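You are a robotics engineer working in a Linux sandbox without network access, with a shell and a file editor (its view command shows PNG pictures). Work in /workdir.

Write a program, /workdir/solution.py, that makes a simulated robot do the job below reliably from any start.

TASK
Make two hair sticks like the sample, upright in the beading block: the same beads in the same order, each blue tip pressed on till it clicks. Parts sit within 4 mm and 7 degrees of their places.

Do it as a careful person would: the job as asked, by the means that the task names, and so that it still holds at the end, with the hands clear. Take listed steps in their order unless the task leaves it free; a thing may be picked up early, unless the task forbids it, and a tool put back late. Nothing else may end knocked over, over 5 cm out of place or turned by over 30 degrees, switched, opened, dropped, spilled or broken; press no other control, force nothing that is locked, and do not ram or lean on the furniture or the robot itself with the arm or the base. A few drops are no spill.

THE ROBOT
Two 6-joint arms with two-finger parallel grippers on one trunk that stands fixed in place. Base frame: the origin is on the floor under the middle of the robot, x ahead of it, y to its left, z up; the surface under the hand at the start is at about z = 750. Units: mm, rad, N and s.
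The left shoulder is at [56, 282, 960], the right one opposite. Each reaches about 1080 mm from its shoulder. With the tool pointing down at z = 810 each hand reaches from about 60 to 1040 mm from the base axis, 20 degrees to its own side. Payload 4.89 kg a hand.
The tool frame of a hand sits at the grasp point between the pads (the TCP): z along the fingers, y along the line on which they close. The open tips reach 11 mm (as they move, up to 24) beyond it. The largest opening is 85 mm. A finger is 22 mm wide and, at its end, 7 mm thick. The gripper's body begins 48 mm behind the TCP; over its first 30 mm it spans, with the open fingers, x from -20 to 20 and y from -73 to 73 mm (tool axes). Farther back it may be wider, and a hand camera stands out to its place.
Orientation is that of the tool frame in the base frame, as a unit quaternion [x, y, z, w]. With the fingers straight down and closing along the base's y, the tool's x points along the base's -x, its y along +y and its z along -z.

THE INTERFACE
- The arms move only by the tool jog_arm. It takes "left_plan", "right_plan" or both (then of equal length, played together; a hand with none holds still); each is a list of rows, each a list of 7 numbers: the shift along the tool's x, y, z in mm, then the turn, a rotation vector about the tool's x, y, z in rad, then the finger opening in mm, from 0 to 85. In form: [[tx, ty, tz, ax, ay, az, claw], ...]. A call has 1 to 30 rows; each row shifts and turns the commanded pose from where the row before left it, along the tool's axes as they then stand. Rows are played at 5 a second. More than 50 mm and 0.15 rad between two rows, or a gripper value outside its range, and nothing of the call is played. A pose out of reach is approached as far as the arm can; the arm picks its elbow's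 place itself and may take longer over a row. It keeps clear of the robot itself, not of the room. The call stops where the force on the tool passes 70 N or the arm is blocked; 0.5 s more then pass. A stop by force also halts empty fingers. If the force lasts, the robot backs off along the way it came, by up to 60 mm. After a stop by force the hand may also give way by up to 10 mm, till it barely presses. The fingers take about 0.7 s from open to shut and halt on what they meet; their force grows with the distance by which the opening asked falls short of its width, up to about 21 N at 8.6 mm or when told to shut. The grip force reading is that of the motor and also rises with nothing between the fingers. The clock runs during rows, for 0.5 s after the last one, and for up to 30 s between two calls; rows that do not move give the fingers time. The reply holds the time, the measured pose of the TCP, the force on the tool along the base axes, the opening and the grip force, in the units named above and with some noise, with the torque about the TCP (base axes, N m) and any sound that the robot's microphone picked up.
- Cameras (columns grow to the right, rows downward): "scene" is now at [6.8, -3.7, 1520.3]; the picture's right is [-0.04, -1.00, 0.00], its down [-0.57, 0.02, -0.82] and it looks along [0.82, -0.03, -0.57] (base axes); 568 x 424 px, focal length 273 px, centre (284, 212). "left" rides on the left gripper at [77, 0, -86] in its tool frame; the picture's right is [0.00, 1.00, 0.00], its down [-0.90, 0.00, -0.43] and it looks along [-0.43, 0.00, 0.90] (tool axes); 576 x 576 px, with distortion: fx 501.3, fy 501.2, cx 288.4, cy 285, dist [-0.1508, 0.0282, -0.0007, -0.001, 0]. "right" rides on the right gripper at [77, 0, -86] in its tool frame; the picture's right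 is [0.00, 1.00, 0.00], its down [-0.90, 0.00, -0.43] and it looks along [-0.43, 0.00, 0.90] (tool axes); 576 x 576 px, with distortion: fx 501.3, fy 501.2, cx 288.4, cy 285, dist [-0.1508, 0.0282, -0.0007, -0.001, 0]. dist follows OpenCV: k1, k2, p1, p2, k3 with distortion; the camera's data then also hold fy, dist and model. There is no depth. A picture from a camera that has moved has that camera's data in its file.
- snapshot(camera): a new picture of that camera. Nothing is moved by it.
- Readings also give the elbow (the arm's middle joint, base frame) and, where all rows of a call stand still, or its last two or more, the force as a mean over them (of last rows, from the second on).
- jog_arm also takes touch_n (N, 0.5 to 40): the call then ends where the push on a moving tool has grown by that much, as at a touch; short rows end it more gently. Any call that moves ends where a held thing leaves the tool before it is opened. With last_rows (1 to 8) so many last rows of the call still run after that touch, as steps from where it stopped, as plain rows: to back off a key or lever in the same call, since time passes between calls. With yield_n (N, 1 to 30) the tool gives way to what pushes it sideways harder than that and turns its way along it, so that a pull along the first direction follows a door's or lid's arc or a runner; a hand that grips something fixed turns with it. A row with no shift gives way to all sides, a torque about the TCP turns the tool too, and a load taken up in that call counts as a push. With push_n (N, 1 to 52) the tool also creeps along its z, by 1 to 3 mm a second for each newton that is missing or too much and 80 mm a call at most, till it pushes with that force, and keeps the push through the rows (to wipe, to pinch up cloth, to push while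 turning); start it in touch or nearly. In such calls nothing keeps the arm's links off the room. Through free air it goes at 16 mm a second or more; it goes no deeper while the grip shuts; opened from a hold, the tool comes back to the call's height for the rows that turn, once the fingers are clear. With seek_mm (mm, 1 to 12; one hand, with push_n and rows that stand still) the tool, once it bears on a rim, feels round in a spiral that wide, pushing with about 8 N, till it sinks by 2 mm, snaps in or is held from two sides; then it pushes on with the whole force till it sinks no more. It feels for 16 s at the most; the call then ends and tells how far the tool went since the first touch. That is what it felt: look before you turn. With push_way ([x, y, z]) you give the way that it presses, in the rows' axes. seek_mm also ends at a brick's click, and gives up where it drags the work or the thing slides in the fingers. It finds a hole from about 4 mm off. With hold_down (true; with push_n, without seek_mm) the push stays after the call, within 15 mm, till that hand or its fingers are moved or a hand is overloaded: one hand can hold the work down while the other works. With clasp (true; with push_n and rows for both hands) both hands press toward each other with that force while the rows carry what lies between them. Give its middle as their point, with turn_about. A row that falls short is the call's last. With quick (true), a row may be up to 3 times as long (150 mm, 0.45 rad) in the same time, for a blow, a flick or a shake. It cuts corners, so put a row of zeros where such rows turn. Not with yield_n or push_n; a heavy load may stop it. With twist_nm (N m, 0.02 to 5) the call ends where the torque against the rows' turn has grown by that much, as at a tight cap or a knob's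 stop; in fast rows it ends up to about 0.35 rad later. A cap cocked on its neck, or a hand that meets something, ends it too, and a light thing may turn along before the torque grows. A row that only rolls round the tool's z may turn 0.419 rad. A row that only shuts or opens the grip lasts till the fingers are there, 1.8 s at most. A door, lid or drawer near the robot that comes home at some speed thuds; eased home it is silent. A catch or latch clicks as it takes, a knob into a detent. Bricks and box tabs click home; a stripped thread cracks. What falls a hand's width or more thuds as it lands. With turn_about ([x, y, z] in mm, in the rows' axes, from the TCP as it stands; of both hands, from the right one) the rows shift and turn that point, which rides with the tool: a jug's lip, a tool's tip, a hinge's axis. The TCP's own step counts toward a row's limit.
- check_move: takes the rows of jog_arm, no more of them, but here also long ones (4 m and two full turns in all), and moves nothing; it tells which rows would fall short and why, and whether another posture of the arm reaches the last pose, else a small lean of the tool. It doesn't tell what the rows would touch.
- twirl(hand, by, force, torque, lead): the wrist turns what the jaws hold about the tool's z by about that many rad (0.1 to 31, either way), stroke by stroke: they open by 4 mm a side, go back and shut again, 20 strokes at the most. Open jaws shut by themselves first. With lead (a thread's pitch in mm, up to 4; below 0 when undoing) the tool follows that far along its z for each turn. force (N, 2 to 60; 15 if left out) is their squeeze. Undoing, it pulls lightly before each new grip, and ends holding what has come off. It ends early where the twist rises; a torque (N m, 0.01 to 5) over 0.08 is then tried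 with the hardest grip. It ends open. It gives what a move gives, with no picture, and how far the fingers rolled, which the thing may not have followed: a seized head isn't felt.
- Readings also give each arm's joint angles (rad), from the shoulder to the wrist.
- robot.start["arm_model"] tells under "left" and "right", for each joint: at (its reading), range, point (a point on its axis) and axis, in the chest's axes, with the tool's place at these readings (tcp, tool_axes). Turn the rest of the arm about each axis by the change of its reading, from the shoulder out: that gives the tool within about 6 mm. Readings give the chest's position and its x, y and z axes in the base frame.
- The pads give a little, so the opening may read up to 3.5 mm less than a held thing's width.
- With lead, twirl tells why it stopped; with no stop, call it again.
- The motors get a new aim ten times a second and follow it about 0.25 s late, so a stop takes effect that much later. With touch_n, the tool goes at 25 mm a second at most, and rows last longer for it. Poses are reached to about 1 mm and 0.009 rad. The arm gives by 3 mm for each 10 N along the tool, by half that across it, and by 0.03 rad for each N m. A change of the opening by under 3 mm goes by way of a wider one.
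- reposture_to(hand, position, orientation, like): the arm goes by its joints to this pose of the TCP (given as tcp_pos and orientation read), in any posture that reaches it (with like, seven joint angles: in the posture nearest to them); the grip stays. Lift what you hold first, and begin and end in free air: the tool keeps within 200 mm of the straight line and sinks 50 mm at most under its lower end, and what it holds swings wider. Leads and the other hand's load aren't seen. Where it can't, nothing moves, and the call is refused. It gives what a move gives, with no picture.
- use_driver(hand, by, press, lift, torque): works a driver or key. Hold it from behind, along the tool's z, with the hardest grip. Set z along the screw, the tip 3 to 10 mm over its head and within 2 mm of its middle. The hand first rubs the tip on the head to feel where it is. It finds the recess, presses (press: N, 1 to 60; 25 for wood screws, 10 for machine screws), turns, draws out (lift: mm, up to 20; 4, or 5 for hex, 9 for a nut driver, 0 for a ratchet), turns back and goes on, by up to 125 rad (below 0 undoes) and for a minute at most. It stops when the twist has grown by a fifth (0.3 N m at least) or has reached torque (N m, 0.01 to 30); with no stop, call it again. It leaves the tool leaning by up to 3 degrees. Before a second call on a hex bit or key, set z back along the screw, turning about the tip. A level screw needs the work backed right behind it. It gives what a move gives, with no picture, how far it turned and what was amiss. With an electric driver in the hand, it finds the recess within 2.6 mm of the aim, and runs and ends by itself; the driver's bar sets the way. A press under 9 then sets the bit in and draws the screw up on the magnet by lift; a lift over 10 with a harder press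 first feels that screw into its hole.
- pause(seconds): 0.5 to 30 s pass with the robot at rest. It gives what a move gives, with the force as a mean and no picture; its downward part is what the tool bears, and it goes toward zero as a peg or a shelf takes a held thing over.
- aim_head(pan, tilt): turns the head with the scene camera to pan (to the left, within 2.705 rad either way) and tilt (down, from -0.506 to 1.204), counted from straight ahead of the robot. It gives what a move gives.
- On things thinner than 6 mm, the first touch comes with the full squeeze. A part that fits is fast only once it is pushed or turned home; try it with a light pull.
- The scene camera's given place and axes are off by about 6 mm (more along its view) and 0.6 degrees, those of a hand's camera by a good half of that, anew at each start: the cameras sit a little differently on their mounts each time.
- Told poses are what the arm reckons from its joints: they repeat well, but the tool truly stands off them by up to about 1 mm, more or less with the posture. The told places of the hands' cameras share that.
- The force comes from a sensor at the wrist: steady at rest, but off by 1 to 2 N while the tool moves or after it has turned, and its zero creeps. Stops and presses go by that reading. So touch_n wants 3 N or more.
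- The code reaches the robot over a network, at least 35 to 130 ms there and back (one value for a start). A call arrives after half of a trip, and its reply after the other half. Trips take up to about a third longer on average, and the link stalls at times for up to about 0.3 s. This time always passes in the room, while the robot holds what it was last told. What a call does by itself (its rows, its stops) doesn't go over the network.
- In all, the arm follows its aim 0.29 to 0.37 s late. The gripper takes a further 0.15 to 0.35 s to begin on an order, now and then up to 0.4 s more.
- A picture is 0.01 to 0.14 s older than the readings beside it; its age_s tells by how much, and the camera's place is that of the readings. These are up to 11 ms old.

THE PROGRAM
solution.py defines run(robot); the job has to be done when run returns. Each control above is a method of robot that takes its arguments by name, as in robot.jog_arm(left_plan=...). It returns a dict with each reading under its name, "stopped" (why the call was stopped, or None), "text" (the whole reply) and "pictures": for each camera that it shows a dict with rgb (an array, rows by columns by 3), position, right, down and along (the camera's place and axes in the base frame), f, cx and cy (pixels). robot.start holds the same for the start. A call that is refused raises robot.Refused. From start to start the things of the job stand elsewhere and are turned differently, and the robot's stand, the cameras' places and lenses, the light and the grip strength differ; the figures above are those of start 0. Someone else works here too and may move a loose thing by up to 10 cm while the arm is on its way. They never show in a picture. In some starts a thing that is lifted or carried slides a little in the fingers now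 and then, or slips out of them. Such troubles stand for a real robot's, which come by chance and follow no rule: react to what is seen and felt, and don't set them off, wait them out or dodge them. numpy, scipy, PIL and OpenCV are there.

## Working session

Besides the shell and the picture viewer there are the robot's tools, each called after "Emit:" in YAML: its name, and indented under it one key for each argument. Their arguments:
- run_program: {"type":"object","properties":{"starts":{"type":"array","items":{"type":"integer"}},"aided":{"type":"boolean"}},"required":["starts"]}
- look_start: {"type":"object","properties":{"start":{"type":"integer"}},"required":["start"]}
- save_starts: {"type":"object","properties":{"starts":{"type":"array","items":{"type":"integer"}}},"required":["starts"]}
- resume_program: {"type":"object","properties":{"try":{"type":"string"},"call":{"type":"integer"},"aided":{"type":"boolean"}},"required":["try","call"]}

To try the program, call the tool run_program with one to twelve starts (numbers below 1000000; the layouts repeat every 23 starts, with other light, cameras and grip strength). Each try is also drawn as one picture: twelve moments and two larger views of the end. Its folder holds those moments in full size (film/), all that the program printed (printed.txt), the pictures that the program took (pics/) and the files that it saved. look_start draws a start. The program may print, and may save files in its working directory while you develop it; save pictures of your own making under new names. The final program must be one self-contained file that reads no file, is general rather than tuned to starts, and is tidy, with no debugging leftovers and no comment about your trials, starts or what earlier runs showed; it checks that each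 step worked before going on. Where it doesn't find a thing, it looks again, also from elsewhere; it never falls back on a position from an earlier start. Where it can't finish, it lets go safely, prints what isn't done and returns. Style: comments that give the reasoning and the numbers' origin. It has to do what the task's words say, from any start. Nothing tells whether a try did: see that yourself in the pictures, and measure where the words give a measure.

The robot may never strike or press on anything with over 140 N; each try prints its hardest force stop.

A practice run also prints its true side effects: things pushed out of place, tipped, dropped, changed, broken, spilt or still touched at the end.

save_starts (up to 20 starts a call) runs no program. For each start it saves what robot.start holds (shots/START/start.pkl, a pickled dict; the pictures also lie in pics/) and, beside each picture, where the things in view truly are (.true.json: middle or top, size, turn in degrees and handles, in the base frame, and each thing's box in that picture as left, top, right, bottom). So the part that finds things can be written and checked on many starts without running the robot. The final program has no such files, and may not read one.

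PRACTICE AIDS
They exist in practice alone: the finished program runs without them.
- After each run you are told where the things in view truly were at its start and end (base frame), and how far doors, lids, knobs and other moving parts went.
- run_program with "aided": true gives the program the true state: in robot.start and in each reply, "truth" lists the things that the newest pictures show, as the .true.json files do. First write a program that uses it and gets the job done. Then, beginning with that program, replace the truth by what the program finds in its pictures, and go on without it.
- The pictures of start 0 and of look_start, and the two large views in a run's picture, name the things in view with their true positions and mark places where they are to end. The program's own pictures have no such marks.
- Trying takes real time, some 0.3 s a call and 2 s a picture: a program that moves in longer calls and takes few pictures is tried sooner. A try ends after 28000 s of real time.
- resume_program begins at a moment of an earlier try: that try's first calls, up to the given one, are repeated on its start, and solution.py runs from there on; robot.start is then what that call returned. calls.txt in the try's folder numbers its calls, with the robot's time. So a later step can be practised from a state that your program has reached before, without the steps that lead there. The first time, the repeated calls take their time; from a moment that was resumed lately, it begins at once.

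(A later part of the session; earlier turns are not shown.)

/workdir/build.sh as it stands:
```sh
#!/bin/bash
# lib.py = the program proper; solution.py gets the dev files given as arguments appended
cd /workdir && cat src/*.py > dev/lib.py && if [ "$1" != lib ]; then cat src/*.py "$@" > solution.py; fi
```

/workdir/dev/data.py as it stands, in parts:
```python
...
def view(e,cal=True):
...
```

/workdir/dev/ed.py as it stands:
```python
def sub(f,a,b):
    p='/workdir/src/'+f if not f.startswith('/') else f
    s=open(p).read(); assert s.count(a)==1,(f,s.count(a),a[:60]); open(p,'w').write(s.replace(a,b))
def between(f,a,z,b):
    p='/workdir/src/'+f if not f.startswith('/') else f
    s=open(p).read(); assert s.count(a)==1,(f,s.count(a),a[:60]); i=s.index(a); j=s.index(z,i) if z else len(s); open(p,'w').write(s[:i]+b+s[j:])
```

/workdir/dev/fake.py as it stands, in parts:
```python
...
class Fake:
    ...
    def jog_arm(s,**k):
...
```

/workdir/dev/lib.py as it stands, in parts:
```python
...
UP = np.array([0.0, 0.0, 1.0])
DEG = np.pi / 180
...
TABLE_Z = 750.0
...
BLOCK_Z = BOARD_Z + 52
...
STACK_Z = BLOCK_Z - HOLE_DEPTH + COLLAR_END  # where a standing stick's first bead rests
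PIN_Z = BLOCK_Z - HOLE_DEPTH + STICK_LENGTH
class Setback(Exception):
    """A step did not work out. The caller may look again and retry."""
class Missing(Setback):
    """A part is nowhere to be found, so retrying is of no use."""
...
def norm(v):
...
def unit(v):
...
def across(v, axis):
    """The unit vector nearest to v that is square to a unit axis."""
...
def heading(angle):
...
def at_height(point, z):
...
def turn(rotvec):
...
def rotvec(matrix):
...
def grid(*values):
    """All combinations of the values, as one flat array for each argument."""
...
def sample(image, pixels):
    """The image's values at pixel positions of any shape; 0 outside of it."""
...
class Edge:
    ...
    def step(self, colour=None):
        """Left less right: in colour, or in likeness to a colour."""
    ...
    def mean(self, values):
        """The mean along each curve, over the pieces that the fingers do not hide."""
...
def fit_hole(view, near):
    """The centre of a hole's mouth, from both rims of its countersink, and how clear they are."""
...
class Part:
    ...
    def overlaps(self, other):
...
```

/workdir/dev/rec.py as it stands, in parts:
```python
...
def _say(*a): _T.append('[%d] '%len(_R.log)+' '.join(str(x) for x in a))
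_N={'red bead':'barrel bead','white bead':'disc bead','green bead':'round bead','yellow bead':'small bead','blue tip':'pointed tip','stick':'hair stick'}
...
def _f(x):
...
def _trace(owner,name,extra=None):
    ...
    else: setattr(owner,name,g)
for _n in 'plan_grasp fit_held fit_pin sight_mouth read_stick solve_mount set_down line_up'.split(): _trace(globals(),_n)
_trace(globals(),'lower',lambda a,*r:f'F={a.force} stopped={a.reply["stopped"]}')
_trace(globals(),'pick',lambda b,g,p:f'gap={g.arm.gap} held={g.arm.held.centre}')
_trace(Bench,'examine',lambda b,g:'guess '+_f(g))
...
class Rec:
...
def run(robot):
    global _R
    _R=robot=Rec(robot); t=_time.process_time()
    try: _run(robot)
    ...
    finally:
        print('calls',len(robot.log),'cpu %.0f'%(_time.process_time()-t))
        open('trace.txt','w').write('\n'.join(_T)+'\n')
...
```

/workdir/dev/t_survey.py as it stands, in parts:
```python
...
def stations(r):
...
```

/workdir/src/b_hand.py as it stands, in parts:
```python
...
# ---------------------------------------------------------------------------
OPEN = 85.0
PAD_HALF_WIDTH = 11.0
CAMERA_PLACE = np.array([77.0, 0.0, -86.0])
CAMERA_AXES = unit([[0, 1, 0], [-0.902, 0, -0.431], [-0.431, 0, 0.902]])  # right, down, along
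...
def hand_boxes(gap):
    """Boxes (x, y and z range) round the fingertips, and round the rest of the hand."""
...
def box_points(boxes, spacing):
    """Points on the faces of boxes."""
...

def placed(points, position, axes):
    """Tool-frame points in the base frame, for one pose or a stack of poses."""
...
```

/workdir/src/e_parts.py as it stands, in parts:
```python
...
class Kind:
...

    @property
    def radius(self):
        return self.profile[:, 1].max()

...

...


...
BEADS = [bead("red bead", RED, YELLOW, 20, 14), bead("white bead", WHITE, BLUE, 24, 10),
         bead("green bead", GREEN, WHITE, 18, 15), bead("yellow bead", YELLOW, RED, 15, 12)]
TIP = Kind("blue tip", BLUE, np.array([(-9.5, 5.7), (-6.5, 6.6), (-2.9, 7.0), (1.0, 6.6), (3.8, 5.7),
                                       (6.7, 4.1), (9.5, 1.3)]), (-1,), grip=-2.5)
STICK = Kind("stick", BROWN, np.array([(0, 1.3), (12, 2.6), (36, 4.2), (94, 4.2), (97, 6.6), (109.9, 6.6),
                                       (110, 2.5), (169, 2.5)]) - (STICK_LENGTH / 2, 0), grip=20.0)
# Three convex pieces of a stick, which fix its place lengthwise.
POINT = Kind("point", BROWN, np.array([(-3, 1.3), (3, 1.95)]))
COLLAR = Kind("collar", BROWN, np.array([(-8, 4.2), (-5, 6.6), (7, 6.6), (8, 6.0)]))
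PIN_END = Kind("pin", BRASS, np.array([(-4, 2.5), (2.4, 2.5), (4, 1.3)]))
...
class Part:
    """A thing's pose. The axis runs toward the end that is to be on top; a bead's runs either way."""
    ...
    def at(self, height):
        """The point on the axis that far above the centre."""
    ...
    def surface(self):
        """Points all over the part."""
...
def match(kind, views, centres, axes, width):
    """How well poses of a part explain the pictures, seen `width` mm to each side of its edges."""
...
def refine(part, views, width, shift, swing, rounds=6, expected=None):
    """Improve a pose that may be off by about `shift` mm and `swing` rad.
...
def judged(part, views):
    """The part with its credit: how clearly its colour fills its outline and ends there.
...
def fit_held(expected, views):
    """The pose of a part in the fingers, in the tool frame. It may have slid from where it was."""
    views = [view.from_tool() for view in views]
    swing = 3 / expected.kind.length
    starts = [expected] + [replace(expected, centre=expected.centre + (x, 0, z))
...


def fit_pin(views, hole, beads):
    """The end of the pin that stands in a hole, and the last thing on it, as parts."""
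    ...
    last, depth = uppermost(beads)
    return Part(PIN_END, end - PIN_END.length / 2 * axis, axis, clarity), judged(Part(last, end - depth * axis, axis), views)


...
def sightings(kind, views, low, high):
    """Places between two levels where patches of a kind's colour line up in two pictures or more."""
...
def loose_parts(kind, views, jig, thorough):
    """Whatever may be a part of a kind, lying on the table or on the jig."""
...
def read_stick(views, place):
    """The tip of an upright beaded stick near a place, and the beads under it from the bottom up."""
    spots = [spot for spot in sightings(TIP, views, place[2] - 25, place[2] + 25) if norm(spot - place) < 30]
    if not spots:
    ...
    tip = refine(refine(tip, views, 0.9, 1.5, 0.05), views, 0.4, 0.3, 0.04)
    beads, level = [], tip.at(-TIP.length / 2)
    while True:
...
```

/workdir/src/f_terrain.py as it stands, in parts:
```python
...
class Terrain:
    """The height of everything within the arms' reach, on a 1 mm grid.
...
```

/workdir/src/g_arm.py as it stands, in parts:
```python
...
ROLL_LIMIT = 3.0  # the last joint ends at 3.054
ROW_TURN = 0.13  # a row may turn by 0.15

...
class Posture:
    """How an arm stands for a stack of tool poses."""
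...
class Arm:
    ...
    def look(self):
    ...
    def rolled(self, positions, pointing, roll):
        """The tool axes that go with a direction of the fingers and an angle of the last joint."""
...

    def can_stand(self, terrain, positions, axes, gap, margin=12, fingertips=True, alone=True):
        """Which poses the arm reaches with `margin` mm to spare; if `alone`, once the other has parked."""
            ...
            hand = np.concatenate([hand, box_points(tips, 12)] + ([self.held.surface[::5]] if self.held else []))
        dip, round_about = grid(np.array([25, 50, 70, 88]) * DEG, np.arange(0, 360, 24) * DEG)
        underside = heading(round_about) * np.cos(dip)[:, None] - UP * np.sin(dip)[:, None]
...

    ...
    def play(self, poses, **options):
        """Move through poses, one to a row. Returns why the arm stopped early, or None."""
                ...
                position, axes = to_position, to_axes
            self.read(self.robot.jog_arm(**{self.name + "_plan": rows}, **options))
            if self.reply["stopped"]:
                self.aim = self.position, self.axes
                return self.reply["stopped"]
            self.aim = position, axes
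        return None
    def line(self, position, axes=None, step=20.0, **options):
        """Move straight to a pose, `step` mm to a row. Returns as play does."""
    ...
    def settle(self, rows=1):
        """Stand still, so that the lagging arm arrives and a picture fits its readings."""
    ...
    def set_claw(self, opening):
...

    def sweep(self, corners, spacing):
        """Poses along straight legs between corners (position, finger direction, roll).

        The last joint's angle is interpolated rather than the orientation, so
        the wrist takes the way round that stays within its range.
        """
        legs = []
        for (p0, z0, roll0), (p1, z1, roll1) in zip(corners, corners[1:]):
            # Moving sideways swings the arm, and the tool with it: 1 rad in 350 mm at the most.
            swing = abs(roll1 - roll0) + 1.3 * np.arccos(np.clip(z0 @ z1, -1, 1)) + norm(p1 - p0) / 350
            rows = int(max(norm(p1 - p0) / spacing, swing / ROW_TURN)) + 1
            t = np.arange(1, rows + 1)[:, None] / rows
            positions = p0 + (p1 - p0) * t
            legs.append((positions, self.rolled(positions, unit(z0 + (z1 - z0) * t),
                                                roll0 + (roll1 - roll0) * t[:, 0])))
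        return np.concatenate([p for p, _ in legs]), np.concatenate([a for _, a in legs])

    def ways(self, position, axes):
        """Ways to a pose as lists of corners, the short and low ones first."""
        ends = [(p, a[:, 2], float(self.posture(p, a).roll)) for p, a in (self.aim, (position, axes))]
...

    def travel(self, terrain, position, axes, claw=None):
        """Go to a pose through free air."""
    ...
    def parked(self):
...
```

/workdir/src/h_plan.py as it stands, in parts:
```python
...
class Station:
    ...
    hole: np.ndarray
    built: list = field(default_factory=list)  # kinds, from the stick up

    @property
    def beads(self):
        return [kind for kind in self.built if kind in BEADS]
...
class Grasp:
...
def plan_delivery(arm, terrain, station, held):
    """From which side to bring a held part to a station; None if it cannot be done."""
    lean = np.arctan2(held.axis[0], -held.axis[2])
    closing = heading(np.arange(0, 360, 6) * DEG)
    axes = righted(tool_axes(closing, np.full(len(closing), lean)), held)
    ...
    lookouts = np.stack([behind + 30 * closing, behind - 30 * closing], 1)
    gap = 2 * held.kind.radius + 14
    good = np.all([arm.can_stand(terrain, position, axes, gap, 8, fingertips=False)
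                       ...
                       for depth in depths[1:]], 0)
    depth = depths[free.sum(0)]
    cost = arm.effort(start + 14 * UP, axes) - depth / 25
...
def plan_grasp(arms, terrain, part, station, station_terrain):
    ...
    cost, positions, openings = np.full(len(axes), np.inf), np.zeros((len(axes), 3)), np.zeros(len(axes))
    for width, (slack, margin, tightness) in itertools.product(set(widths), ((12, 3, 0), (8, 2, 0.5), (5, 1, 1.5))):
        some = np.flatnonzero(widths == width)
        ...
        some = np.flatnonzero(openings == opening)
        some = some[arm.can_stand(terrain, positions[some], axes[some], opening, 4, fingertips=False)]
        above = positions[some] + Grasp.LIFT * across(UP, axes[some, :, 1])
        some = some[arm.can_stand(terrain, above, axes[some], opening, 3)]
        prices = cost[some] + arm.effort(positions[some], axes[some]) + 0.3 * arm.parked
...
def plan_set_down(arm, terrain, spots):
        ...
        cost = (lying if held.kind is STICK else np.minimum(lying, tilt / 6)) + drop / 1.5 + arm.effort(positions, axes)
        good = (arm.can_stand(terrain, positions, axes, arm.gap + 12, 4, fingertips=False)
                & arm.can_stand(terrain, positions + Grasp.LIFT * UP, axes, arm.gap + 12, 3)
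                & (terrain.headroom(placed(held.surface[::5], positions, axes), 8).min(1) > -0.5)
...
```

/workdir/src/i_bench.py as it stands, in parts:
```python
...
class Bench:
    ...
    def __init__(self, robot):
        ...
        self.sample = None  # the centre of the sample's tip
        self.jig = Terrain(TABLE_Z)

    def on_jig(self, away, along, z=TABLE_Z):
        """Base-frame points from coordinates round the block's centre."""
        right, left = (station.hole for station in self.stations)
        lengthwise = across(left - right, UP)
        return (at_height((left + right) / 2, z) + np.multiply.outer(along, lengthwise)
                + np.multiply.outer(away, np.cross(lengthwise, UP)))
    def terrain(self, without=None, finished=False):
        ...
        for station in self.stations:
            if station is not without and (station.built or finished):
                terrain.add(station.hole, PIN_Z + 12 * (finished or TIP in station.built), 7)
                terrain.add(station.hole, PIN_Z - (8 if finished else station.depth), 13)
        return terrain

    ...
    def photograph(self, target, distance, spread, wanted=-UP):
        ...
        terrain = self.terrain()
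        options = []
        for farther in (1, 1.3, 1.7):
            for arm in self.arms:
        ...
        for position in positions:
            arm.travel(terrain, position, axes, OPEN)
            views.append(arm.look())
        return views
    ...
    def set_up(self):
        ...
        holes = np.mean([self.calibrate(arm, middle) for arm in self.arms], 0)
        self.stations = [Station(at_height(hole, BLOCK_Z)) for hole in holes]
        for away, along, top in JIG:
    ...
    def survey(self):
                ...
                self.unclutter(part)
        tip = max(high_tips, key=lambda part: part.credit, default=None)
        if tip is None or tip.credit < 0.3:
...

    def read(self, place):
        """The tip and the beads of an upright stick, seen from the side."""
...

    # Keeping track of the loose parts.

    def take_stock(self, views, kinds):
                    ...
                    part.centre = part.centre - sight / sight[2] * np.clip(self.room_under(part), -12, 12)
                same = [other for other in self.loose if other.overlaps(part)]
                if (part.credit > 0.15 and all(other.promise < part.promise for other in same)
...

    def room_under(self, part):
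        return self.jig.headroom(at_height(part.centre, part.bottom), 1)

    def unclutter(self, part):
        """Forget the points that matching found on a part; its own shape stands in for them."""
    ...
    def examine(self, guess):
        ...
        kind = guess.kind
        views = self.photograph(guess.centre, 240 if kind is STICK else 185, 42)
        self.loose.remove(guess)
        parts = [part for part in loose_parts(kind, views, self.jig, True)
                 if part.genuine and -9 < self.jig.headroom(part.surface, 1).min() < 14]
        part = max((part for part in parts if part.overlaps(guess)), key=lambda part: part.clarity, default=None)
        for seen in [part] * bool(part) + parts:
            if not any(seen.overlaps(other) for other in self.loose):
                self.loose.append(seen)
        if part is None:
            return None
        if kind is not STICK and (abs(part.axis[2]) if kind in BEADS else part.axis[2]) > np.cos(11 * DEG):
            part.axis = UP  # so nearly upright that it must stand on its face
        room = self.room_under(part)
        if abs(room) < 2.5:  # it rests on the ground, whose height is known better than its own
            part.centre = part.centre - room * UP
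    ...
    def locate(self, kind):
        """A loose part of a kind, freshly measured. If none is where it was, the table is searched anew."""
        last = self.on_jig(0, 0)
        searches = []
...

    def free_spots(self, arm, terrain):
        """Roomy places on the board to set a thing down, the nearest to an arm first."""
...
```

```bash
cd /workdir/dev && python3 - <<'EOF'
from ed import *
# ---- hand points
sub('b_hand.py',"def placed(points",'''def hand_points(*gaps, fingertips=True):
    """Points all over the hand, with the fingers at each of some gaps."""
    boxes = [hand_boxes(gap) for gap in gaps]
    clouds = [box_points(rest, 16) for _, rest in boxes] + [box_points(tips, 10) for tips, _ in boxes if fingertips]
    return np.unique(np.concatenate(clouds), axis=0)


def placed(points''')
between('g_arm.py',"    def can_stand(","        dip, round_about",'''    def can_stand(self, terrain, positions, axes, hand, margin, alone=True):
        """Which poses the arm reaches with `margin` mm to spare; if `alone`, once the other has parked."""
        posture = self.posture(positions, axes)
        others = self.other.posture(*(self.other.parking if alone else self.other.aim)).balls
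        apart = norm(posture.balls[:, :, None] - others) - Posture.RADII[:, None] - Posture.RADII
        good = posture.reachable & (apart.min((1, 2)) > margin)
''')
sub('g_arm.py',"axes, OPEN)\n            positions, axes = positions[good]","axes, hand_points(OPEN), 14)\n            positions, axes = positions[good]")
sub('g_arm.py',"""            self.read(self.robot.jog_arm(**{self.name + "_plan": rows}, **options))
""","""            try:
                self.read(self.robot.jog_arm(**{self.name + "_plan": rows}, **options))
            except self.robot.Refused as refusal:
                raise Setback(f"a move was refused: {refusal}") from refusal
""")
between('g_arm.py',"    def sweep(","    def ways(",'''    def sweep(self, corners, spacing):
        """Poses along straight legs between corners (position, finger direction, roll).

        The last joint's angle is interpolated rather than the orientation, so
        the wrist takes the way round that stays within its range. Each leg
        ends with a still row, or the lagging arm would cut the corner.
        """
        legs = []
        for (p0, z0, roll0), (p1, z1, roll1) in zip(corners, corners[1:]):
            # Moving sideways swings the arm, and the tool with it: 1 rad in 350 mm at the most.
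            swing = abs(roll1 - roll0) + 1.3 * np.arccos(np.clip(z0 @ z1, -1, 1)) + norm(p1 - p0) / 350
            rows = int(max(norm(p1 - p0) / spacing, swing / ROW_TURN * ROW_SHIFT / spacing)) + 1
            t = np.minimum(np.arange(1, rows + 2) / rows, 1)[:, None]
            positions = p0 + (p1 - p0) * t
            legs.append((positions, self.rolled(positions, unit(z0 + (z1 - z0) * t),
                                                roll0 + (roll1 - roll0) * t[:, 0])))
        return np.concatenate([p for p, _ in legs]), np.concatenate([a for _, a in legs])

''')
sub('g_arm.py',"ROW_TURN = 0.13  # a row may turn by 0.15","ROW_SHIFT, ROW_TURN = 30.0, 0.13  # a row may shift by 50 and turn by 0.15")
between('g_arm.py',"    def travel(","    @property\n    def parking",'''    def bulk(self, claw=None):
        """Points on the hand and on what it holds, while the fingers go to an opening."""
        gaps = [self.gap] if claw is None else np.linspace(self.gap, claw, int(abs(claw - self.gap) / 20) + 2)
        return np.concatenate([hand_points(*np.round(gaps))] + ([self.held.surface[::5]] if self.held else []))

    def get_clear(self, terrain):
        """Rise out of a tight spot. At the edge of the reach, draw back along the fingers instead."""
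        position, axes = self.aim
        poses = []
        while len(poses) < 12 and not self.can_stand(terrain, position[None], axes[None], self.bulk(), 4)[0]:
            steps = position + 12 * np.array([UP, -axes[:, 2], -across(axes[:, 2], UP)])
            reachable = self.posture(steps, np.array([axes] * 3)).reachable
            if not reachable.any():
                break
            position = steps[np.argmax(reachable)]
            poses.append((position, axes))
        self.play(poses)

    def is_free(self, terrain, corners, hand, margins):
        """Whether a way is free. Its ends may lie close to things; the margins grow away from them."""
        positions, turns = self.sweep(corners, 10)
        if not self.posture(positions, turns).reachable.all():
            return False
        distances, plumb = [], []
        for position, axes in (self.aim, (positions[-1], turns[-1])):
            way, swing = positions - position, abs(turns - axes).max((1, 2))
            distances.append(norm(way) + 100 * swing)
            plumb.append((norm(way[:, :2]) < 0.5) & (way[:, 2] > 0) & (swing < 0.01))
        zones = np.where(np.any(plumb, 0), -1, np.digitize(np.min(distances, 0), (20, 60)))
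        return all(self.can_stand(terrain, positions[zones == zone][::stride], turns[zones == zone][::stride],
                                  hand, margin, alone=False).all()
                   for stride in (5, 1) for zone, margin in enumerate(margins))

    def travel(self, terrain, position, axes, claw=None):
        """Go to a pose through free air, by a roomy way if there is one."""
        self.get_clear(terrain)
        hand = self.bulk(claw)
        for margins, corners in itertools.product(((3, 12, 24), (3, 8, 8)), self.ways(position, axes)):
            if self.is_free(terrain, corners, hand, margins):
                break
        else:
            raise Setback(f"the {self.name} arm has no free way to {position.round()}")
        if claw is not None:
            self.claw = float(claw)
        stopped = self.play(list(zip(*self.sweep(corners, ROW_SHIFT))))
        if stopped or norm(self.position - position) > 4:
            self.aim = self.position, self.axes
            raise Setback(f"the {self.name} arm did not arrive: {stopped or 'it fell short'}")
        # Each arrival scatters by half a mm. Following a third of it removes only the lasting part.
        self.aim = position + (self.position - position) / 3, axes @ turn(rotvec(axes.T @ self.axes) / 3)
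        if claw is not None and abs(self.gap - claw) > 1.5:
            self.settle(3)

''')
# ---- plans
between('h_plan.py',"    gap = 2 * held.kind.radius + 14","    depth = depths[free",'''    hand = hand_points(2 * held.kind.radius, 2 * held.kind.radius + SLACK)
    good = np.all([arm.can_stand(terrain, position, axes, hand, 8)
                   for position in (lookouts[:, 0], lookouts[:, 1], start + 14 * UP, start)], 0)
    depths = np.linspace(0, station.depth + 3, 9)
    free = np.cumprod([arm.can_stand(terrain, start - depth * UP, axes, hand, 8) for depth in depths[1:]], 0)
''')
sub('b_hand.py',"OPEN = 85.0\n","OPEN = 85.0\nSLACK = 12.0  # how much wider than a part the fingers open round it\n")
sub('h_plan.py',"((12, 3, 0), (8","((SLACK, 3, 0), (8")
sub('h_plan.py',"axes[some], opening, 4, fingertips=False)]","axes[some], hand_points(opening, fingertips=False), 4)]")
sub('h_plan.py',"above, axes[some], opening, 3)]","above, axes[some], hand_points(opening), 4)]")
sub('h_plan.py',"axes, arm.gap + 12, 4, fingertips=False)","axes, hand_points(arm.gap + SLACK, fingertips=False), 4)")
sub('h_plan.py',"axes, arm.gap + 12, 3)","axes, arm.bulk(arm.gap + SLACK), 4)")
# ---- parts
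sub('e_parts.py',"[(0, 1.3), (12, 2.6), (36, 4.2), (94, 4.2), (97, 6.6), (109.9, 6.6),","[(0, 1.3), (6, 2.3), (36, 4.0), (94, 4.0), (97, 6.8), (109.9, 6.8),")
sub('e_parts.py',"[(-3, 1.3), (3, 1.95)]","[(-3, 1.3), (3, 2.3)]")
sub('e_parts.py',"[(-8, 4.2), (-5, 6.6), (7, 6.6), (8, 6.0)]","[(-8, 4.0), (-5, 6.8), (7.4, 6.8), (8, 6.2)]")
between('e_parts.py',"    swing = 3 / expected.kind.length","def fit_pin",'''    kind = expected.kind
    swing = 3 / kind.length
    # It can slide between the pads, and pivot about the line on which they close.
    along, aside, angle = grid(np.arange(-9, 10, 1.5), [0] if kind is STICK else np.arange(-9, 10, 1.5),
                               np.arange(-0.3, 0.3, 0.01) if kind is STICK else np.arange(-0.8, 0.9, 0.2))
    axes = turn(np.outer(angle, (0, 1, 0))) @ expected.axis
    centres = expected.at(kind.grip + along) + np.outer(aside, np.cross(expected.axis, (0, 1, 0))) - kind.grip * axes
    best = np.argmax(match(kind, views, centres, axes, 1.0))
    slid = refine(Part(kind, centres[best], axes[best]), views, 0.8, 0.6, swing / 2, 4, expected)
    fits = [refine(start, views, 0.35, 0.4, swing / 3, 9, expected) for start in (expected, slid)]
    return judged(max(fits, key=lambda fit: fit.clarity), views)


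''')
sub('e_parts.py',"""    return Part(PIN_END, end - PIN_END.length / 2 * axis, axis, clarity), judged(Part(last, end - depth * axis, axis), views)
""","""    pin = Part(PIN_END, end - PIN_END.length / 2 * axis, axis, clarity)
    return pin, judged(refine(Part(last, end - depth * axis, axis), views, 0.5, 0.3, 0, 3), views)


def fit_upright_tip(views, near):
    \"\"\"The tip that sits on a stick within a centimetre or so of a place.\"\"\"
    tip = Part(TIP, near, UP)
    for width, shift in ((2.5, 6.0), (0.9, 1.2), (0.4, 0.3)):
        tip = refine(tip, views, width, shift, 0)
    return judged(tip, views)
""")
between('e_parts.py',"    spots = [spot for spot in sightings(TIP","    beads, level",'''    tip = fit_upright_tip(views, place)
    if not tip.genuine:
        raise Setback(f"no blue tip is seen near {place.round()}")
''')
# ---- bench
sub('i_bench.py',"        self.jig = Terrain(TABLE_Z)\n","""        self.jig = Terrain(TABLE_Z)
        self.setbacks = 0  # since the last step that went well

    @property
    def holder(self):
        return next((arm for arm in self.arms if arm.held), None)
""")
sub('i_bench.py',"""        options = []
        for farther""","""        if self.setbacks:  # look from elsewhere, and from another side each time
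            wanted = unit(wanted + 0.3 * heading(2.4 * self.setbacks))
        options = []
        for farther""")
sub('i_bench.py',"max(high_tips, key=lambda part: part.credit","max(high_tips, key=lambda part: part.promise")
between('i_bench.py',"    def read(self","    # Keeping track",'''    def side_views(self, top):
        """Pictures of an upright stick's upper half."""
        return self.photograph(top - 30 * UP, 210, 25, unit(across(top, UP) - 0.6 * UP))

    def read_sample(self):
        """The sample's beads from the collar up."""
        tip, beads = read_stick(self.side_views(self.sample), self.sample)
        if abs(tip.bottom - sum(kind.length for kind in beads) - STACK_Z) > 4:
            raise Setback("the sample's beads are not all to be made out")
        self.sample = tip.centre
        return beads

''')
sub('i_bench.py',"    def unclutter(self",'''    def look_round(self, place, kind, distance=370, wanted=-UP):
        self.take_stock(self.photograph(at_height(place, TABLE_Z), distance, 35, wanted), [kind])

    def unclutter(self''')
sub('i_bench.py',"""        if part is None:
            return None
""","""        if part is None:
            self.let_downs.append(guess)
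            if guess.promise > 0.5:  # it was there, so it has been moved or has rolled off
                self.look_round(guess.centre, kind)
            return None
""")
between('i_bench.py',"        last = self.on_jig(0, 0)","    def free_spots",'''        searches = [(self.on_jig(away, along), kind, distance, unit([0, slant, -1]))
                    for slant in (0, 0.35, -0.35)  # from above, then from both sides
                    for away, along, distance in sorted(OVERVIEW, key=lambda view: view[2])]
        while searches:
            guesses = [part for part in self.loose if part.kind is kind]
            if not guesses:
                self.look_round(*searches.pop(0))
            elif part := self.examine(max(guesses, key=lambda guess: guess.promise)):
                return part
        raise Missing(f"no loose {kind.name} is to be seen")

''')
EOF
cat > /workdir/src/j_job.py <<'EOF'
# ---------------------------------------------------------------------------
# Handling the parts
# ---------------------------------------------------------------------------
TOUCH = 4.0  # N; the force reading is off by up to 2 N while the tool moves
SNAP, HARDEST_PRESS = 10.0, 28.0  # N: what a tip needs to go on, and what it gets at the most


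def check_hold(arm):
    if arm.gap < 3:
        raise Setback(f"the {arm.held.kind.name} has slipped out of the fingers")


def let_go(arm):
    arm.held = None
    arm.set_claw(arm.gap + SLACK)


def pick(bench, part, station):
    """Take a part off the table and lift it a little. Returns the grasp."""
    kind = part.kind
    grasp = plan_grasp(bench.arms, bench.terrain(without=part), part, station, bench.terrain(without=station))
    if grasp is None:
        part.clarity /= 2  # so that its twin, if there is one, is tried next
        raise Setback(f"there is no room to grip the {kind.name} at {part.centre.round()}")
    arm = grasp.arm
    bench.take_turn(arm)
    arm.travel(bench.terrain(), grasp.above, grasp.axes, grasp.opening)
    # A last look: it may have been moved meanwhile, and from here the camera's errors matter least.
    views = [arm.look()]
    seen = judged(refine(refine(part, views, 0.9, (1, 1, 0), 0), views, 0.4, (0.3, 0.3, 0), 0), views)
    shift = seen.centre - part.centre
    if seen.credit < 0.15 or norm(shift) > 3.5:
        raise Setback(f"the {kind.name} is no longer where it was")
    target, up = grasp.position + shift, unit(grasp.above - grasp.position)
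    if arm.line(target + 5 * up, step=4, touch_n=TOUCH) or arm.line(target, step=1.2, touch_n=TOUCH):
        if (arm.position - target) @ up > 2:
            arm.line(grasp.above)
            raise Setback(f"the fingers met something above the {kind.name}")
        arm.line(arm.position + up)  # they grazed the ground, and need room to close
    centre = in_tool(seen, arm.position, arm.axes).centre * (1, 0, 1)  # the fingers will centre it
    arm.set_claw(0)
    gap = arm.gap
    if not -3.5 < gap - grasp.width < 2:  # the pads give by up to 3.5 mm
        arm.set_claw(grasp.opening)
        arm.line(grasp.above)
        raise Setback(f"the fingers closed to {gap:.1f} mm, which is not the {kind.name}")
    arm.held = replace(grasp.held, centre=centre)
    bench.loose.remove(part)
    arm.line(grasp.above + shift, step=10)
    check_hold(arm)
    return grasp


def set_down(bench):
    """Put the held part on a free spot of the board."""
    arm, terrain = bench.holder, bench.terrain()
    seen = fit_held(arm.held, [arm.look()])
    if seen.credit > 0.15:
        arm.held = seen
    position, axes = plan_set_down(arm, terrain, bench.free_spots(arm, terrain))
    arm.travel(terrain, position + Grasp.LIFT * UP, axes)
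    if not arm.line(position + 4 * UP, step=4, touch_n=TOUCH):
        arm.line(position - 2 * UP, step=0.8, touch_n=TOUCH)
    check_hold(arm)
    held = arm.held
    bench.loose.append(Part(held.kind, arm.position + arm.axes @ held.centre, arm.axes @ held.axis, 9, 1))
    let_go(arm)
    arm.line(position + Grasp.LIFT * UP)


def sight_mouth(station, views):
    """Where pictures show a station's hole, or the end of its pin."""
    if not station.built:
        holes, clarities = zip(*[fit_hole(view, station.hole) for view in views])
        if min(clarities) < 0.5 or norm(holes[0] - holes[-1]) > 3:
            raise Setback("the hole is not to be seen")
        return np.mean(holes, 0)
    pin, _ = fit_pin(views, station.hole, station.beads)
    if pin.clarity < 0.8:
        raise Setback("the pin is not to be seen")
    return pin.at(PIN_END.length / 2)


def line_up(bench, station):
    """Bring the held part upright to 3 mm above a station. Returns the mouth and how deep the hand can go."""
    arm, terrain, round_about = bench.holder, bench.terrain(), bench.terrain(without=station)
    name = arm.held.kind.name
    plan = plan_delivery(arm, round_about, station, arm.held)
    if plan is None:
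        raise Setback(f"the {name} cannot be brought to its place as it is held")
    # Part and mouth are seen in the same pictures, with the tool turned as it will
    # stay, so the errors of the camera and of the arm cancel.
    views = []
    for lookout in sorted(plan.lookouts, key=lambda lookout: norm(lookout - arm.position)):
        arm.travel(terrain, lookout, plan.axes)
        views.append(arm.look())
    mouth = sight_mouth(station, views)
    axes = plan.axes
    for _ in range(4):
        check_hold(arm)
        seen = fit_held(arm.held, views[-1:])
        if seen.clarity < 0.7:
            raise Setback(f"the {name} is not clearly seen in the fingers")
        arm.held = seen
        if (axes @ seen.axis)[2] < np.cos(1 * DEG if seen.kind is STICK else 4 * DEG):
            axes = righted(axes, seen)
        position = over(mouth + 3 * UP, axes, seen)
        if norm((position - arm.aim[0])[:2]) < 0.8 and np.allclose(axes, arm.aim[1], atol=0.03):
            return mouth, plan.depth
        ends = position - np.outer([-8, plan.depth], UP)
        if not arm.can_stand(round_about, ends, np.array([axes] * 2), hand_points(arm.gap + SLACK), 3).all():
            raise Setback(f"the {name} has turned too far in the fingers")
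        arm.line(position + 8 * UP, axes, step=12)
        arm.line(position, step=4, touch_n=TOUCH)
        views.append(arm.look())
    raise Setback(f"the {name} keeps sliding in the fingers")


def lower(arm, mouth, depth, step, touch=TOUCH):
    """Lower the held part until it is `depth` past a mouth or meets something. Returns how far it got."""
    level = over(mouth, arm.axes, arm.held)
    arm.line(level - depth * UP, step=step, touch_n=touch)
    return level[2] - arm.position[2]


def slide_in(arm, mouth, depth):
    """Lower the held stick into a hole, or the held bead down a pin. True if it went in."""
    reached = lower(arm, mouth, 9, 1.0)
    if reached > 6:
        reached = lower(arm, mouth, depth, 3.0)
    return reached > (25 if arm.held.kind is STICK else 6)  # from there its own weight takes it home


def press_home(arm):
    """Press the held tip down until it has snapped on and bears on the beads. True if the snap was heard."""
    free, snapped = arm.force[2], False
    # The arm gives by 3 mm for each 10 N, so the aim must go well past the seat.
    for _ in range(14):
        arm.line(arm.aim[0] - 1.5 * UP, step=0.8)
        snapped |= any(sound in arm.reply["text"] for sound in ("snap", "click"))
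        if arm.force[2] - free > (SNAP if snapped else HARDEST_PRESS) or arm.gap < 3:
            break
    arm.line(arm.position)  # takes the load off
    return snapped


def put_in_place(bench, station):
    """Put the held part on a station and let go of it."""
    arm = bench.holder
    kind = arm.held.kind
    mouth, depth = line_up(bench, station)
    clear = over(mouth + 14 * UP, arm.axes, arm.held)
    if kind is TIP:
        lower(arm, mouth, -1, 1.0)
        placed_well = press_home(arm)
    else:
        placed_well = slide_in(arm, mouth, min(depth, station.depth - 2))
    if placed_well or arm.gap < 3:
        let_go(arm)
    arm.line(clear, step=10)
    if arm.held:
        raise Setback(f"the {kind.name} did not go in place")


def has_arrived(bench, station, kind):
    """Whether pictures show a part of a kind in place, on top of what a station had before."""
    top = at_height(station.hole, PIN_Z)
    views = bench.side_views(top)
    if kind is TIP:
        return fit_upright_tip(views, top).genuine
    pin, last = fit_pin(views, station.hole, station.beads + [kind] * (kind in BEADS))
    return pin.clarity > 1.0 if kind is STICK else last.genuine


# ---------------------------------------------------------------------------
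# The job
# ---------------------------------------------------------------------------
def insist(bench, tries, step, *arguments):
    """Carry out a step, with some more tries after setbacks."""
    for attempt in range(1, tries + 1):
        try:
            outcome = step(*arguments)
            bench.setbacks = 0
            return outcome
        except Setback as setback:
            bench.setbacks += 1
            if attempt == tries or isinstance(setback, Missing):
                raise
            print(f"Trying again: {setback}.")


def note_loss(bench):
    """If a part has slipped out of the fingers, open them and look where it fell."""
    arm = bench.holder
    if arm and arm.gap < 3:
        kind, place = arm.held.kind, arm.position
        let_go(arm)
        bench.look_round(place, kind)


def add(bench, station, kind):
    """Get a part of a kind and put it on a station, going on from whatever an earlier try has left."""
    note_loss(bench)
    if bench.holder and bench.setbacks % 2 == 0:  # this hold keeps failing
        set_down(bench)
    if not (station.in_doubt and not bench.holder and has_arrived(bench, station, kind)):
        for _ in range(4):
            if not bench.holder and not pick(bench, bench.locate(kind), station).final:
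                set_down(bench)
        if not bench.holder:
            raise Setback(f"the {kind.name} does not come to lie well")
        station.in_doubt = True
        put_in_place(bench, station)
        if not has_arrived(bench, station, kind):
            raise Setback(f"the {kind.name} is not seen in its place")
    station.built.append(kind)
    station.in_doubt = False


def bring_forward(bench):
    """Move those parts into the open that standing sticks would shut in."""
    station = Station(bench.stations[0].hole, [STICK])
    settled = [part for part in bench.loose if part.kind is STICK]
    note_loss(bench)
    for _ in range(20):
        if bench.holder:
            set_down(bench)
            settled.append(bench.loose[-1])
        guess = next((part for part in bench.loose if part not in settled and part.genuine
                      and norm(part.centre - bench.on_jig(50, 0)) < 140), None)
        if guess is None:
            return
        settled.append(guess)
        grasp = plan_grasp(bench.arms, bench.terrain(without=guess, finished=True), guess, station, bench.terrain())
        if not (grasp and grasp.final) and (part := bench.examine(guess)):
            pick(bench, part, station)


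def faults(bench, station, order):
    """What pictures show to be wrong with a finished stick."""
    top = at_height(station.hole, bench.sample[2])
    tip, beads = read_stick(bench.side_views(top), top)
    if beads != order:
        raise Setback("its beads are seen as: " + ", ".join(kind.name for kind in beads))
    if tip.centre[2] > top[2] + 3:
        raise Setback("its tip stands higher than the sample's")


def withdraw(bench):
    """End with empty hands, well clear of everything."""
    note_loss(bench)
    if bench.holder:
        set_down(bench)
    for arm in sorted(bench.arms, key=lambda arm: arm.other.parked):
        bench.take_turn(arm)


def run(robot):
    bench = Bench(robot)
    undone = {}
    try:
        insist(bench, 3, bench.set_up)
        insist(bench, 3, bench.survey)
        order = insist(bench, 4, bench.read_sample)
        print("The sample, from the collar up:", ", ".join(kind.name for kind in order))
        try:
            insist(bench, 6, bring_forward, bench)
        except Setback as setback:
            print(f"Going on: {setback}.")
        steps = [(station, STICK) for station in bench.stations]
        steps += itertools.product(bench.stations, order + [TIP])
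        for station, kind in steps:
            if station.name not in undone:
                try:
                    insist(bench, 3, withdraw, bench) if bench.holder else None
                    insist(bench, 10, add, bench, station, kind)
                    if kind is TIP:
                        insist(bench, 3, faults, bench, station, order)
                except Setback as setback:
                    undone[station.name] = setback
    except Setback as setback:
        undone["both"] = setback
    try:
        insist(bench, 3, withdraw, bench)
    except Setback as setback:
        undone["clearing the hands"] = setback
    for what, why in undone.items():
        print(f"Not done: {what}: {why}.")
    if not undone:
        print("Both hair sticks stand finished in the block.")
EOF
python3 - <<'EOF'
from ed import *
sub('h_plan.py',"""    built: list = field(default_factory=list)  # kinds, from the stick up
""","""    built: list = field(default_factory=list)  # kinds, from the stick up
    name: str = ""
    in_doubt: bool = False  # the next part was brought here, and may or may not be in place
""")
sub('i_bench.py',"[Station(at_height(hole, BLOCK_Z)) for hole in holes]","""[Station(at_height(hole, BLOCK_Z), name=f"the {side} hair stick")
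                         for hole, side in zip(holes, ("right", "left"))]""")
R='/workdir/dev/rec.py'
sub(R,"set_down line_up'","set_down line_up fit_upright_tip has_arrived slide_in press_home'")
sub(R,"_trace(globals(),'pick',lambda b,g,p:f'gap={g.arm.gap} held={g.arm.held.centre}')","_p0=pick\ndef pick(*a):\n    g=_p0(*a); _say('pick',f'gap={g.arm.gap} held={g.arm.held.centre}'); return g\n_print=print\ndef print(*a): _say('PRINT',*a); _print('[%d]'%len(_R.log),*a)")
sub(R,"_R=robot=Rec(robot); t=_time.process_time()","_R=robot=Rec(robot); t=_time.process_time(); w=_time.strftime('%H:%M')")
sub(R,"'cpu %.0f'%(_time.process_time()-t))","'cpu %.0f'%(_time.process_time()-t),w,_time.strftime('%H:%M'))")
EOF
cat > /workdir/dev/alike.py <<'EOF'

# dev: close looks at all the look-alikes
_bf=bring_forward
def bring_forward(bench):
    if not hasattr(bench,'did'):
        bench.did=1; T={(y['name'],tuple(y['centre'])) for e in _R.log for y in e[3].get('truth') or [] if 'centre' in y}
        for g in list(bench.loose):
            if g.credit>0.24 and g.centre[0]<1100 and not any(n==_N[g.kind.name] and norm(g.centre-c)<12 for n,c in T):
                try: vs=bench.photograph(g.centre,240 if g.kind is STICK else 185,42)
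                except Setback: continue
                _say('ALIKE',_f(g),'->',_f(loose_parts(g.kind,vs,bench.jig,True)))
    _bf(bench)
EOF
cd .. && ./build.sh dev/rec.py dev/alike.py && python3 -c "import solution"
```

```text
(no output)
```

```bash
cd /workdir/dev && python3 - <<'EOF'
from ed import *
between('i_bench.py',"            if station is not without and (station.built or finished):","        return terrain",'''            full = finished or station.in_doubt or TIP in station.built
            if station is not without and (station.built or full):
                terrain.add(station.hole, PIN_Z + 16 * full, 8)
                terrain.add(station.hole, PIN_Z - (8 if full else station.depth), 13 + 5 * finished)
''')
between('i_bench.py',"                same = [other for other in self.loose if other.overlaps(part)]","    def room_under",'''                self.note(part)

    def note(self, part):
        """Keep the best sighting of each thing, but none of what has twice proved to be no part."""
        same = [other for other in self.loose if other.overlaps(part)]
        if (part.credit > 0.15 and all(other.promise < part.promise for other in same)
                and sum(other.overlaps(part) for other in self.let_downs) < 2):
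            self.loose = [other for other in self.loose if other not in same] + [part]

''')
between('i_bench.py',"        for seen in [part] * bool(part) + parts:","        if part is None:\n            self.let",'''        for seen in parts:
            self.note(seen)
''')
sub('i_bench.py',"""            return None
        if kind is not STICK and (abs""","""            return None
        self.loose = [other for other in self.loose if not other.overlaps(part)] + [part]
        if kind is not STICK and (abs""")
sub('i_bench.py',"""        views = self.photograph(guess.centre, 240 if kind is STICK else 185, 42)
        self.loose.remove(guess)
""","""        try:
            views = self.photograph(guess.centre, 240 if kind is STICK else 185, 42)
        finally:  # even if it cannot be looked at, the next try goes to another guess
            self.loose.remove(guess)
""")
sub('h_plan.py',"""    lean = np.arctan2(held.axis[0], -held.axis[2])
    closing""","""    if abs(held.axis[1]) > 0.5:  # held by its ends
        return None
    lean = np.arctan2(held.axis[0], -held.axis[2])
    closing""")
sub('j_job.py',"""        let_go(arm)
    arm.line(clear""","""        station.in_doubt = True
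        let_go(arm)
    arm.line(clear""")
sub('j_job.py',"""        let_go(arm)
        bench.look_round""","""        for station in bench.stations:  # it may have dropped right in place
            station.in_doubt |= norm((station.hole - place)[:2]) < 30
        let_go(arm)
        bench.look_round""")
sub('j_job.py',"""    if not (station.in_doubt and not bench.holder and has_arrived(bench, station, kind)):
""","""    if not (station.in_doubt and has_arrived(bench, station, kind)):
        station.in_doubt = False
""")
sub('j_job.py',"""        station.in_doubt = True
        put_in_place""","""        put_in_place""")
EOF
cd .. && ./build.sh dev/rec.py dev/alike.py && python3 -c "import solution"
```

```text
(no output)
```

Emit:
run_program:
  starts: [9,0]
  aided: true

```text
start 9: the program ran to its end; ended at 998 s after 455 calls; force stops 0; side effects: none; picture: runs/012_start9/film.png
truly, at the start (base frame, mm): hair stick middle [695.0, 100.0, 774.0], turned 0.0 degrees; barrel bead middle [753.0, 382.0, 757.0], turned 19.0 degrees; disc bead middle [706.0, 284.0, 763.0], turned -31.0 degrees; round bead middle [716.0, 341.0, 758.0], turned -100.0 degrees; small bead middle [860.0, -4.0, 764.0], turned -139.0 degrees; hair stick middle [742.0, 100.0, 774.0], turned 0.0 degrees; barrel bead middle [887.0, 161.0, 765.0], turned 142.0 degrees; disc bead middle [903.0, -45.0, 763.0], turned -17.0 degrees; round bead middle [755.0, -163.0, 757.0], turned -12.0 degrees; small bead middle [872.0, -139.0, 756.0], turned -125.0 degrees; pointed tip middle [654.0, 261.0, 757.0], turned 91.0 degrees; pointed tip middle [700.0, -89.0, 767.0], turned 176.0 degrees; wooden liner brush middle [715.0, -245.0, 753.0], turned 103.0 degrees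; blue paint jar lid middle [825.0, -175.0, 785.0], turned -80.0 degrees; cotton bud middle [785.0, -260.0, 752.0], turned 70.0 degrees; blue paint jar middle [825.0, -175.0, 768.0], turned -80.0 degrees
truly, at the end (base frame, mm): hair stick middle [826.0, 61.0, 850.0], turned -71.0 degrees; barrel bead middle [827.0, 61.0, 883.0], turned 105.0 degrees; disc bead middle [827.0, 61.0, 895.0], turned 19.0 degrees; small bead middle [828.0, 61.0, 921.0], turned -131.0 degrees; hair stick middle [741.0, 100.0, 774.0], turned 0.0 degrees; disc bead middle [903.0, -45.0, 763.0], turned -17.0 degrees; round bead middle [828.0, 61.0, 907.0], turned 20.0 degrees; pointed tip middle [827.0, 61.0, 936.0], turned 175.0 degrees; polishing cloth middle [571.0, -555.0, 768.0], its own corners [[503.0, -480.0, 755.0], [485.0, -563.0, 756.0], [652.0, -577.0, 751.0], [612.0, -457.0, 751.0]], 24% lying open; painted t-shirt middle [553.0, 639.0, 782.0], its own corners (two of the hem, then the upper outer ends) [[474.0, 635.0, 751.0], [546.0, 643.0, 751.0], [602.0, 541.0, 751.0], [498.0, 716.0, 751.0]], the middle of its top edge [637.0, 617.0, 755.0], 20% lying open; flat paint brush middle [706.0, 435.0, 754.0], turned -100.0 degrees; resin brush middle [738.0, 435.0, 753.0], turned -94.0 degrees
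truly, parts that move: curing lamp drawer slides from 0 (shut) to 100 (open) mm: 0 at the start, 0 to 0 on the way, 0 at the end; plain jewellery box lid turns from 0 (shut) to 105 (open) degrees: -0 at the start, -0 to -0 on the way, -0 at the end; red jewellery box lid turns from 0 (shut) to 105 (open) degrees: -0 at the start, -0 to -0 on the way, -0 at the end; curing lamp button slides from 0 (shut) to 2 (open) mm: -0 at the start, -0 to -0 on the way, -0 at the end; hair dryer switch slides from 0 (shut) to 24 (open) mm: -0 at the start, -0 to -0 on the way, -0 at the end; banding wheel turns from 0 (shut) to 360 (open) degrees: -0 at the start, -0 to -0 on the way, -0 at the end
[93] The sample, from the collar up: red bead, white bead, green bead, yellow bead
[148] Trying again: there is no room to grip the red bead at [888. 161. 765.].
[170] Trying again: the stick did not go in place.
[180] Trying again: the stick did not go in place.
[224] Trying again: the left arm has no free way to [736.  68. 826.].
[230] Trying again: the left arm has no free way to [736.  69. 826.].
[236] Trying again: the left arm has no free way to [736.  68. 826.].
[242] Trying again: the left arm has no free way to [736.  69. 826.].
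[248] Trying again: the left arm has no free way to [736.  68. 826.].
[254] Trying again: the left arm has no free way to [736.  68. 826.].
[260] Trying again: the left arm has no free way to [736.  69. 826.].
[266] Trying again: the left arm has no free way to [736.  68. 826.].
[272] Trying again: the left arm has no free way to [736.  69. 826.].
[337] Trying again: the white bead is not seen in its place.
[455] Not done: the left hair stick: the left arm has no free way to [736.  69. 826.].
[455] calls 455 cpu 292 03:31 03:57

start 0: the program ran to its end; ended at 1673 s after 817 calls; force stops 0; side effects: none; picture: runs/012_start0/film.png
truly, at the start (base frame, mm): hair stick middle [695.0, 50.0, 774.0], turned 0.0 degrees; barrel bead middle [769.0, 182.0, 765.0], turned 97.0 degrees; disc bead middle [659.0, 196.0, 759.0], turned 74.0 degrees; round bead middle [718.0, 241.0, 765.0], turned -4.0 degrees; hair stick middle [742.0, 50.0, 774.0], turned 0.0 degrees; barrel bead middle [853.0, 265.0, 765.0], turned -75.0 degrees; disc bead middle [905.0, 64.0, 763.0], turned -78.0 degrees; round bead middle [851.0, -165.0, 765.0], turned -13.0 degrees; small bead middle [899.0, -86.0, 764.0], turned -134.0 degrees; pointed tip middle [790.0, 146.0, 767.0], turned 167.0 degrees; pointed tip middle [718.0, -58.0, 767.0], turned -176.0 degrees; flat paint brush middle [705.0, 385.0, 754.0], turned -98.0 degrees; resin brush middle [738.0, 385.0, 753.0], turned -94.0 degrees; mixing dish middle [840.0, 350.0, 763.0], turned -60.0 degrees; painted t-shirt middle [553.0, 589.0, 782.0], its own corners (two of the hem, then the upper outer ends) [[474.0, 585.0, 751.0], [546.0, 593.0, 751.0], [602.0, 491.0, 751.0], [498.0, 666.0, 751.0]], the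 middle of its top edge [637.0, 567.0, 755.0], 20% lying open; sample middle [882.0, 200.0, 852.0], turned -90.0 degrees
truly, at the end (base frame, mm): hair stick middle [891.0, 135.0, 764.0], turned -121.0 degrees; round bead middle [718.0, 241.0, 765.0], turned -4.0 degrees; small bead middle [780.0, -81.0, 764.0], turned -72.0 degrees; hair stick middle [824.0, 9.0, 850.0], turned -33.0 degrees; round bead middle [851.0, -165.0, 765.0], turned -13.0 degrees; small bead middle [899.0, -86.0, 764.0], turned -134.0 degrees; pointed tip middle [790.0, 146.0, 767.0], turned 167.0 degrees; pointed tip middle [718.0, -58.0, 767.0], turned -176.0 degrees; painted t-shirt middle [553.0, 589.0, 782.0], its own corners (two of the hem, then the upper outer ends) [[474.0, 585.0, 751.0], [546.0, 593.0, 751.0], [602.0, 491.0, 751.0], [498.0, 666.0, 751.0]], the middle of its top edge [637.0, 567.0, 755.0], 20% lying open; polishing cloth middle [571.0, -605.0, 768.0], its own corners [[503.0, -530.0, 755.0], [485.0, -613.0, 756.0], [652.0, -627.0, 751.0], [612.0, -507.0, 751.0]], 24% lying open; flat paint brush middle [705.0, 385.0, 754.0], turned -98.0 degrees; resin brush middle [738.0, 385.0, 753.0], turned -94.0 degrees; wooden liner brush middle [715.0, -295.0, 753.0], turned 103.0 degrees
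truly, parts that move: banding wheel turns from 0 (shut) to 360 (open) degrees: -0 at the start, -0 to -0 on the way, -0 at the end; curing lamp drawer slides from 0 (shut) to 100 (open) mm: 0 at the start, 0 to 0 on the way, 0 at the end; curing lamp button slides from 0 (shut) to 2 (open) mm: -0 at the start, -0 to -0 on the way, -0 at the end
[92] The sample, from the collar up: red bead, white bead, green bead, yellow bead
[226] Trying again: the stick is not seen in its place.
[252] Trying again: there is no room to grip the stick at [892. 136. 763.].
[258] Trying again: there is no room to grip the stick at [892. 135. 765.].
[264] Trying again: there is no room to grip the stick at [892. 136. 765.].
[270] Trying again: there is no room to grip the stick at [891. 136. 765.].
[276] Trying again: there is no room to grip the stick at [891. 136. 765.].
[282] Trying again: there is no room to grip the stick at [892. 136. 765.].
[288] Trying again: there is no room to grip the stick at [892. 136. 765.].
[306] Trying again: there is no room to grip the stick at [892. 136. 762.].
[342] Trying again: the red bead is not seen in its place.
[408] Trying again: the white bead is not seen in its place.
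[450] Trying again: the white bead is not seen in its place.
[466] Trying again: the white bead is no longer where it was.
[484] Trying again: there is no room to grip the white bead at [ 941. -182.  755.].
[516] Trying again: there is no room to grip the white bead at [ 941. -181.  752.].
[522] Trying again: there is no room to grip the white bead at [ 941. -182.  755.].
[625] Trying again: there is no room to grip the white bead at [984. -66. 753.].
[631] Trying again: there is no room to grip the white bead at [983. -66. 753.].
[657] Trying again: no camera can get a view of [1115.  100.  762.].
[817] Not done: the left hair stick: there is no room to grip the stick at [891. 136. 763.].
[817] Not done: the right hair stick: no loose white bead is to be seen.
[817] calls 817 cpu 463 03:31 04:12
```

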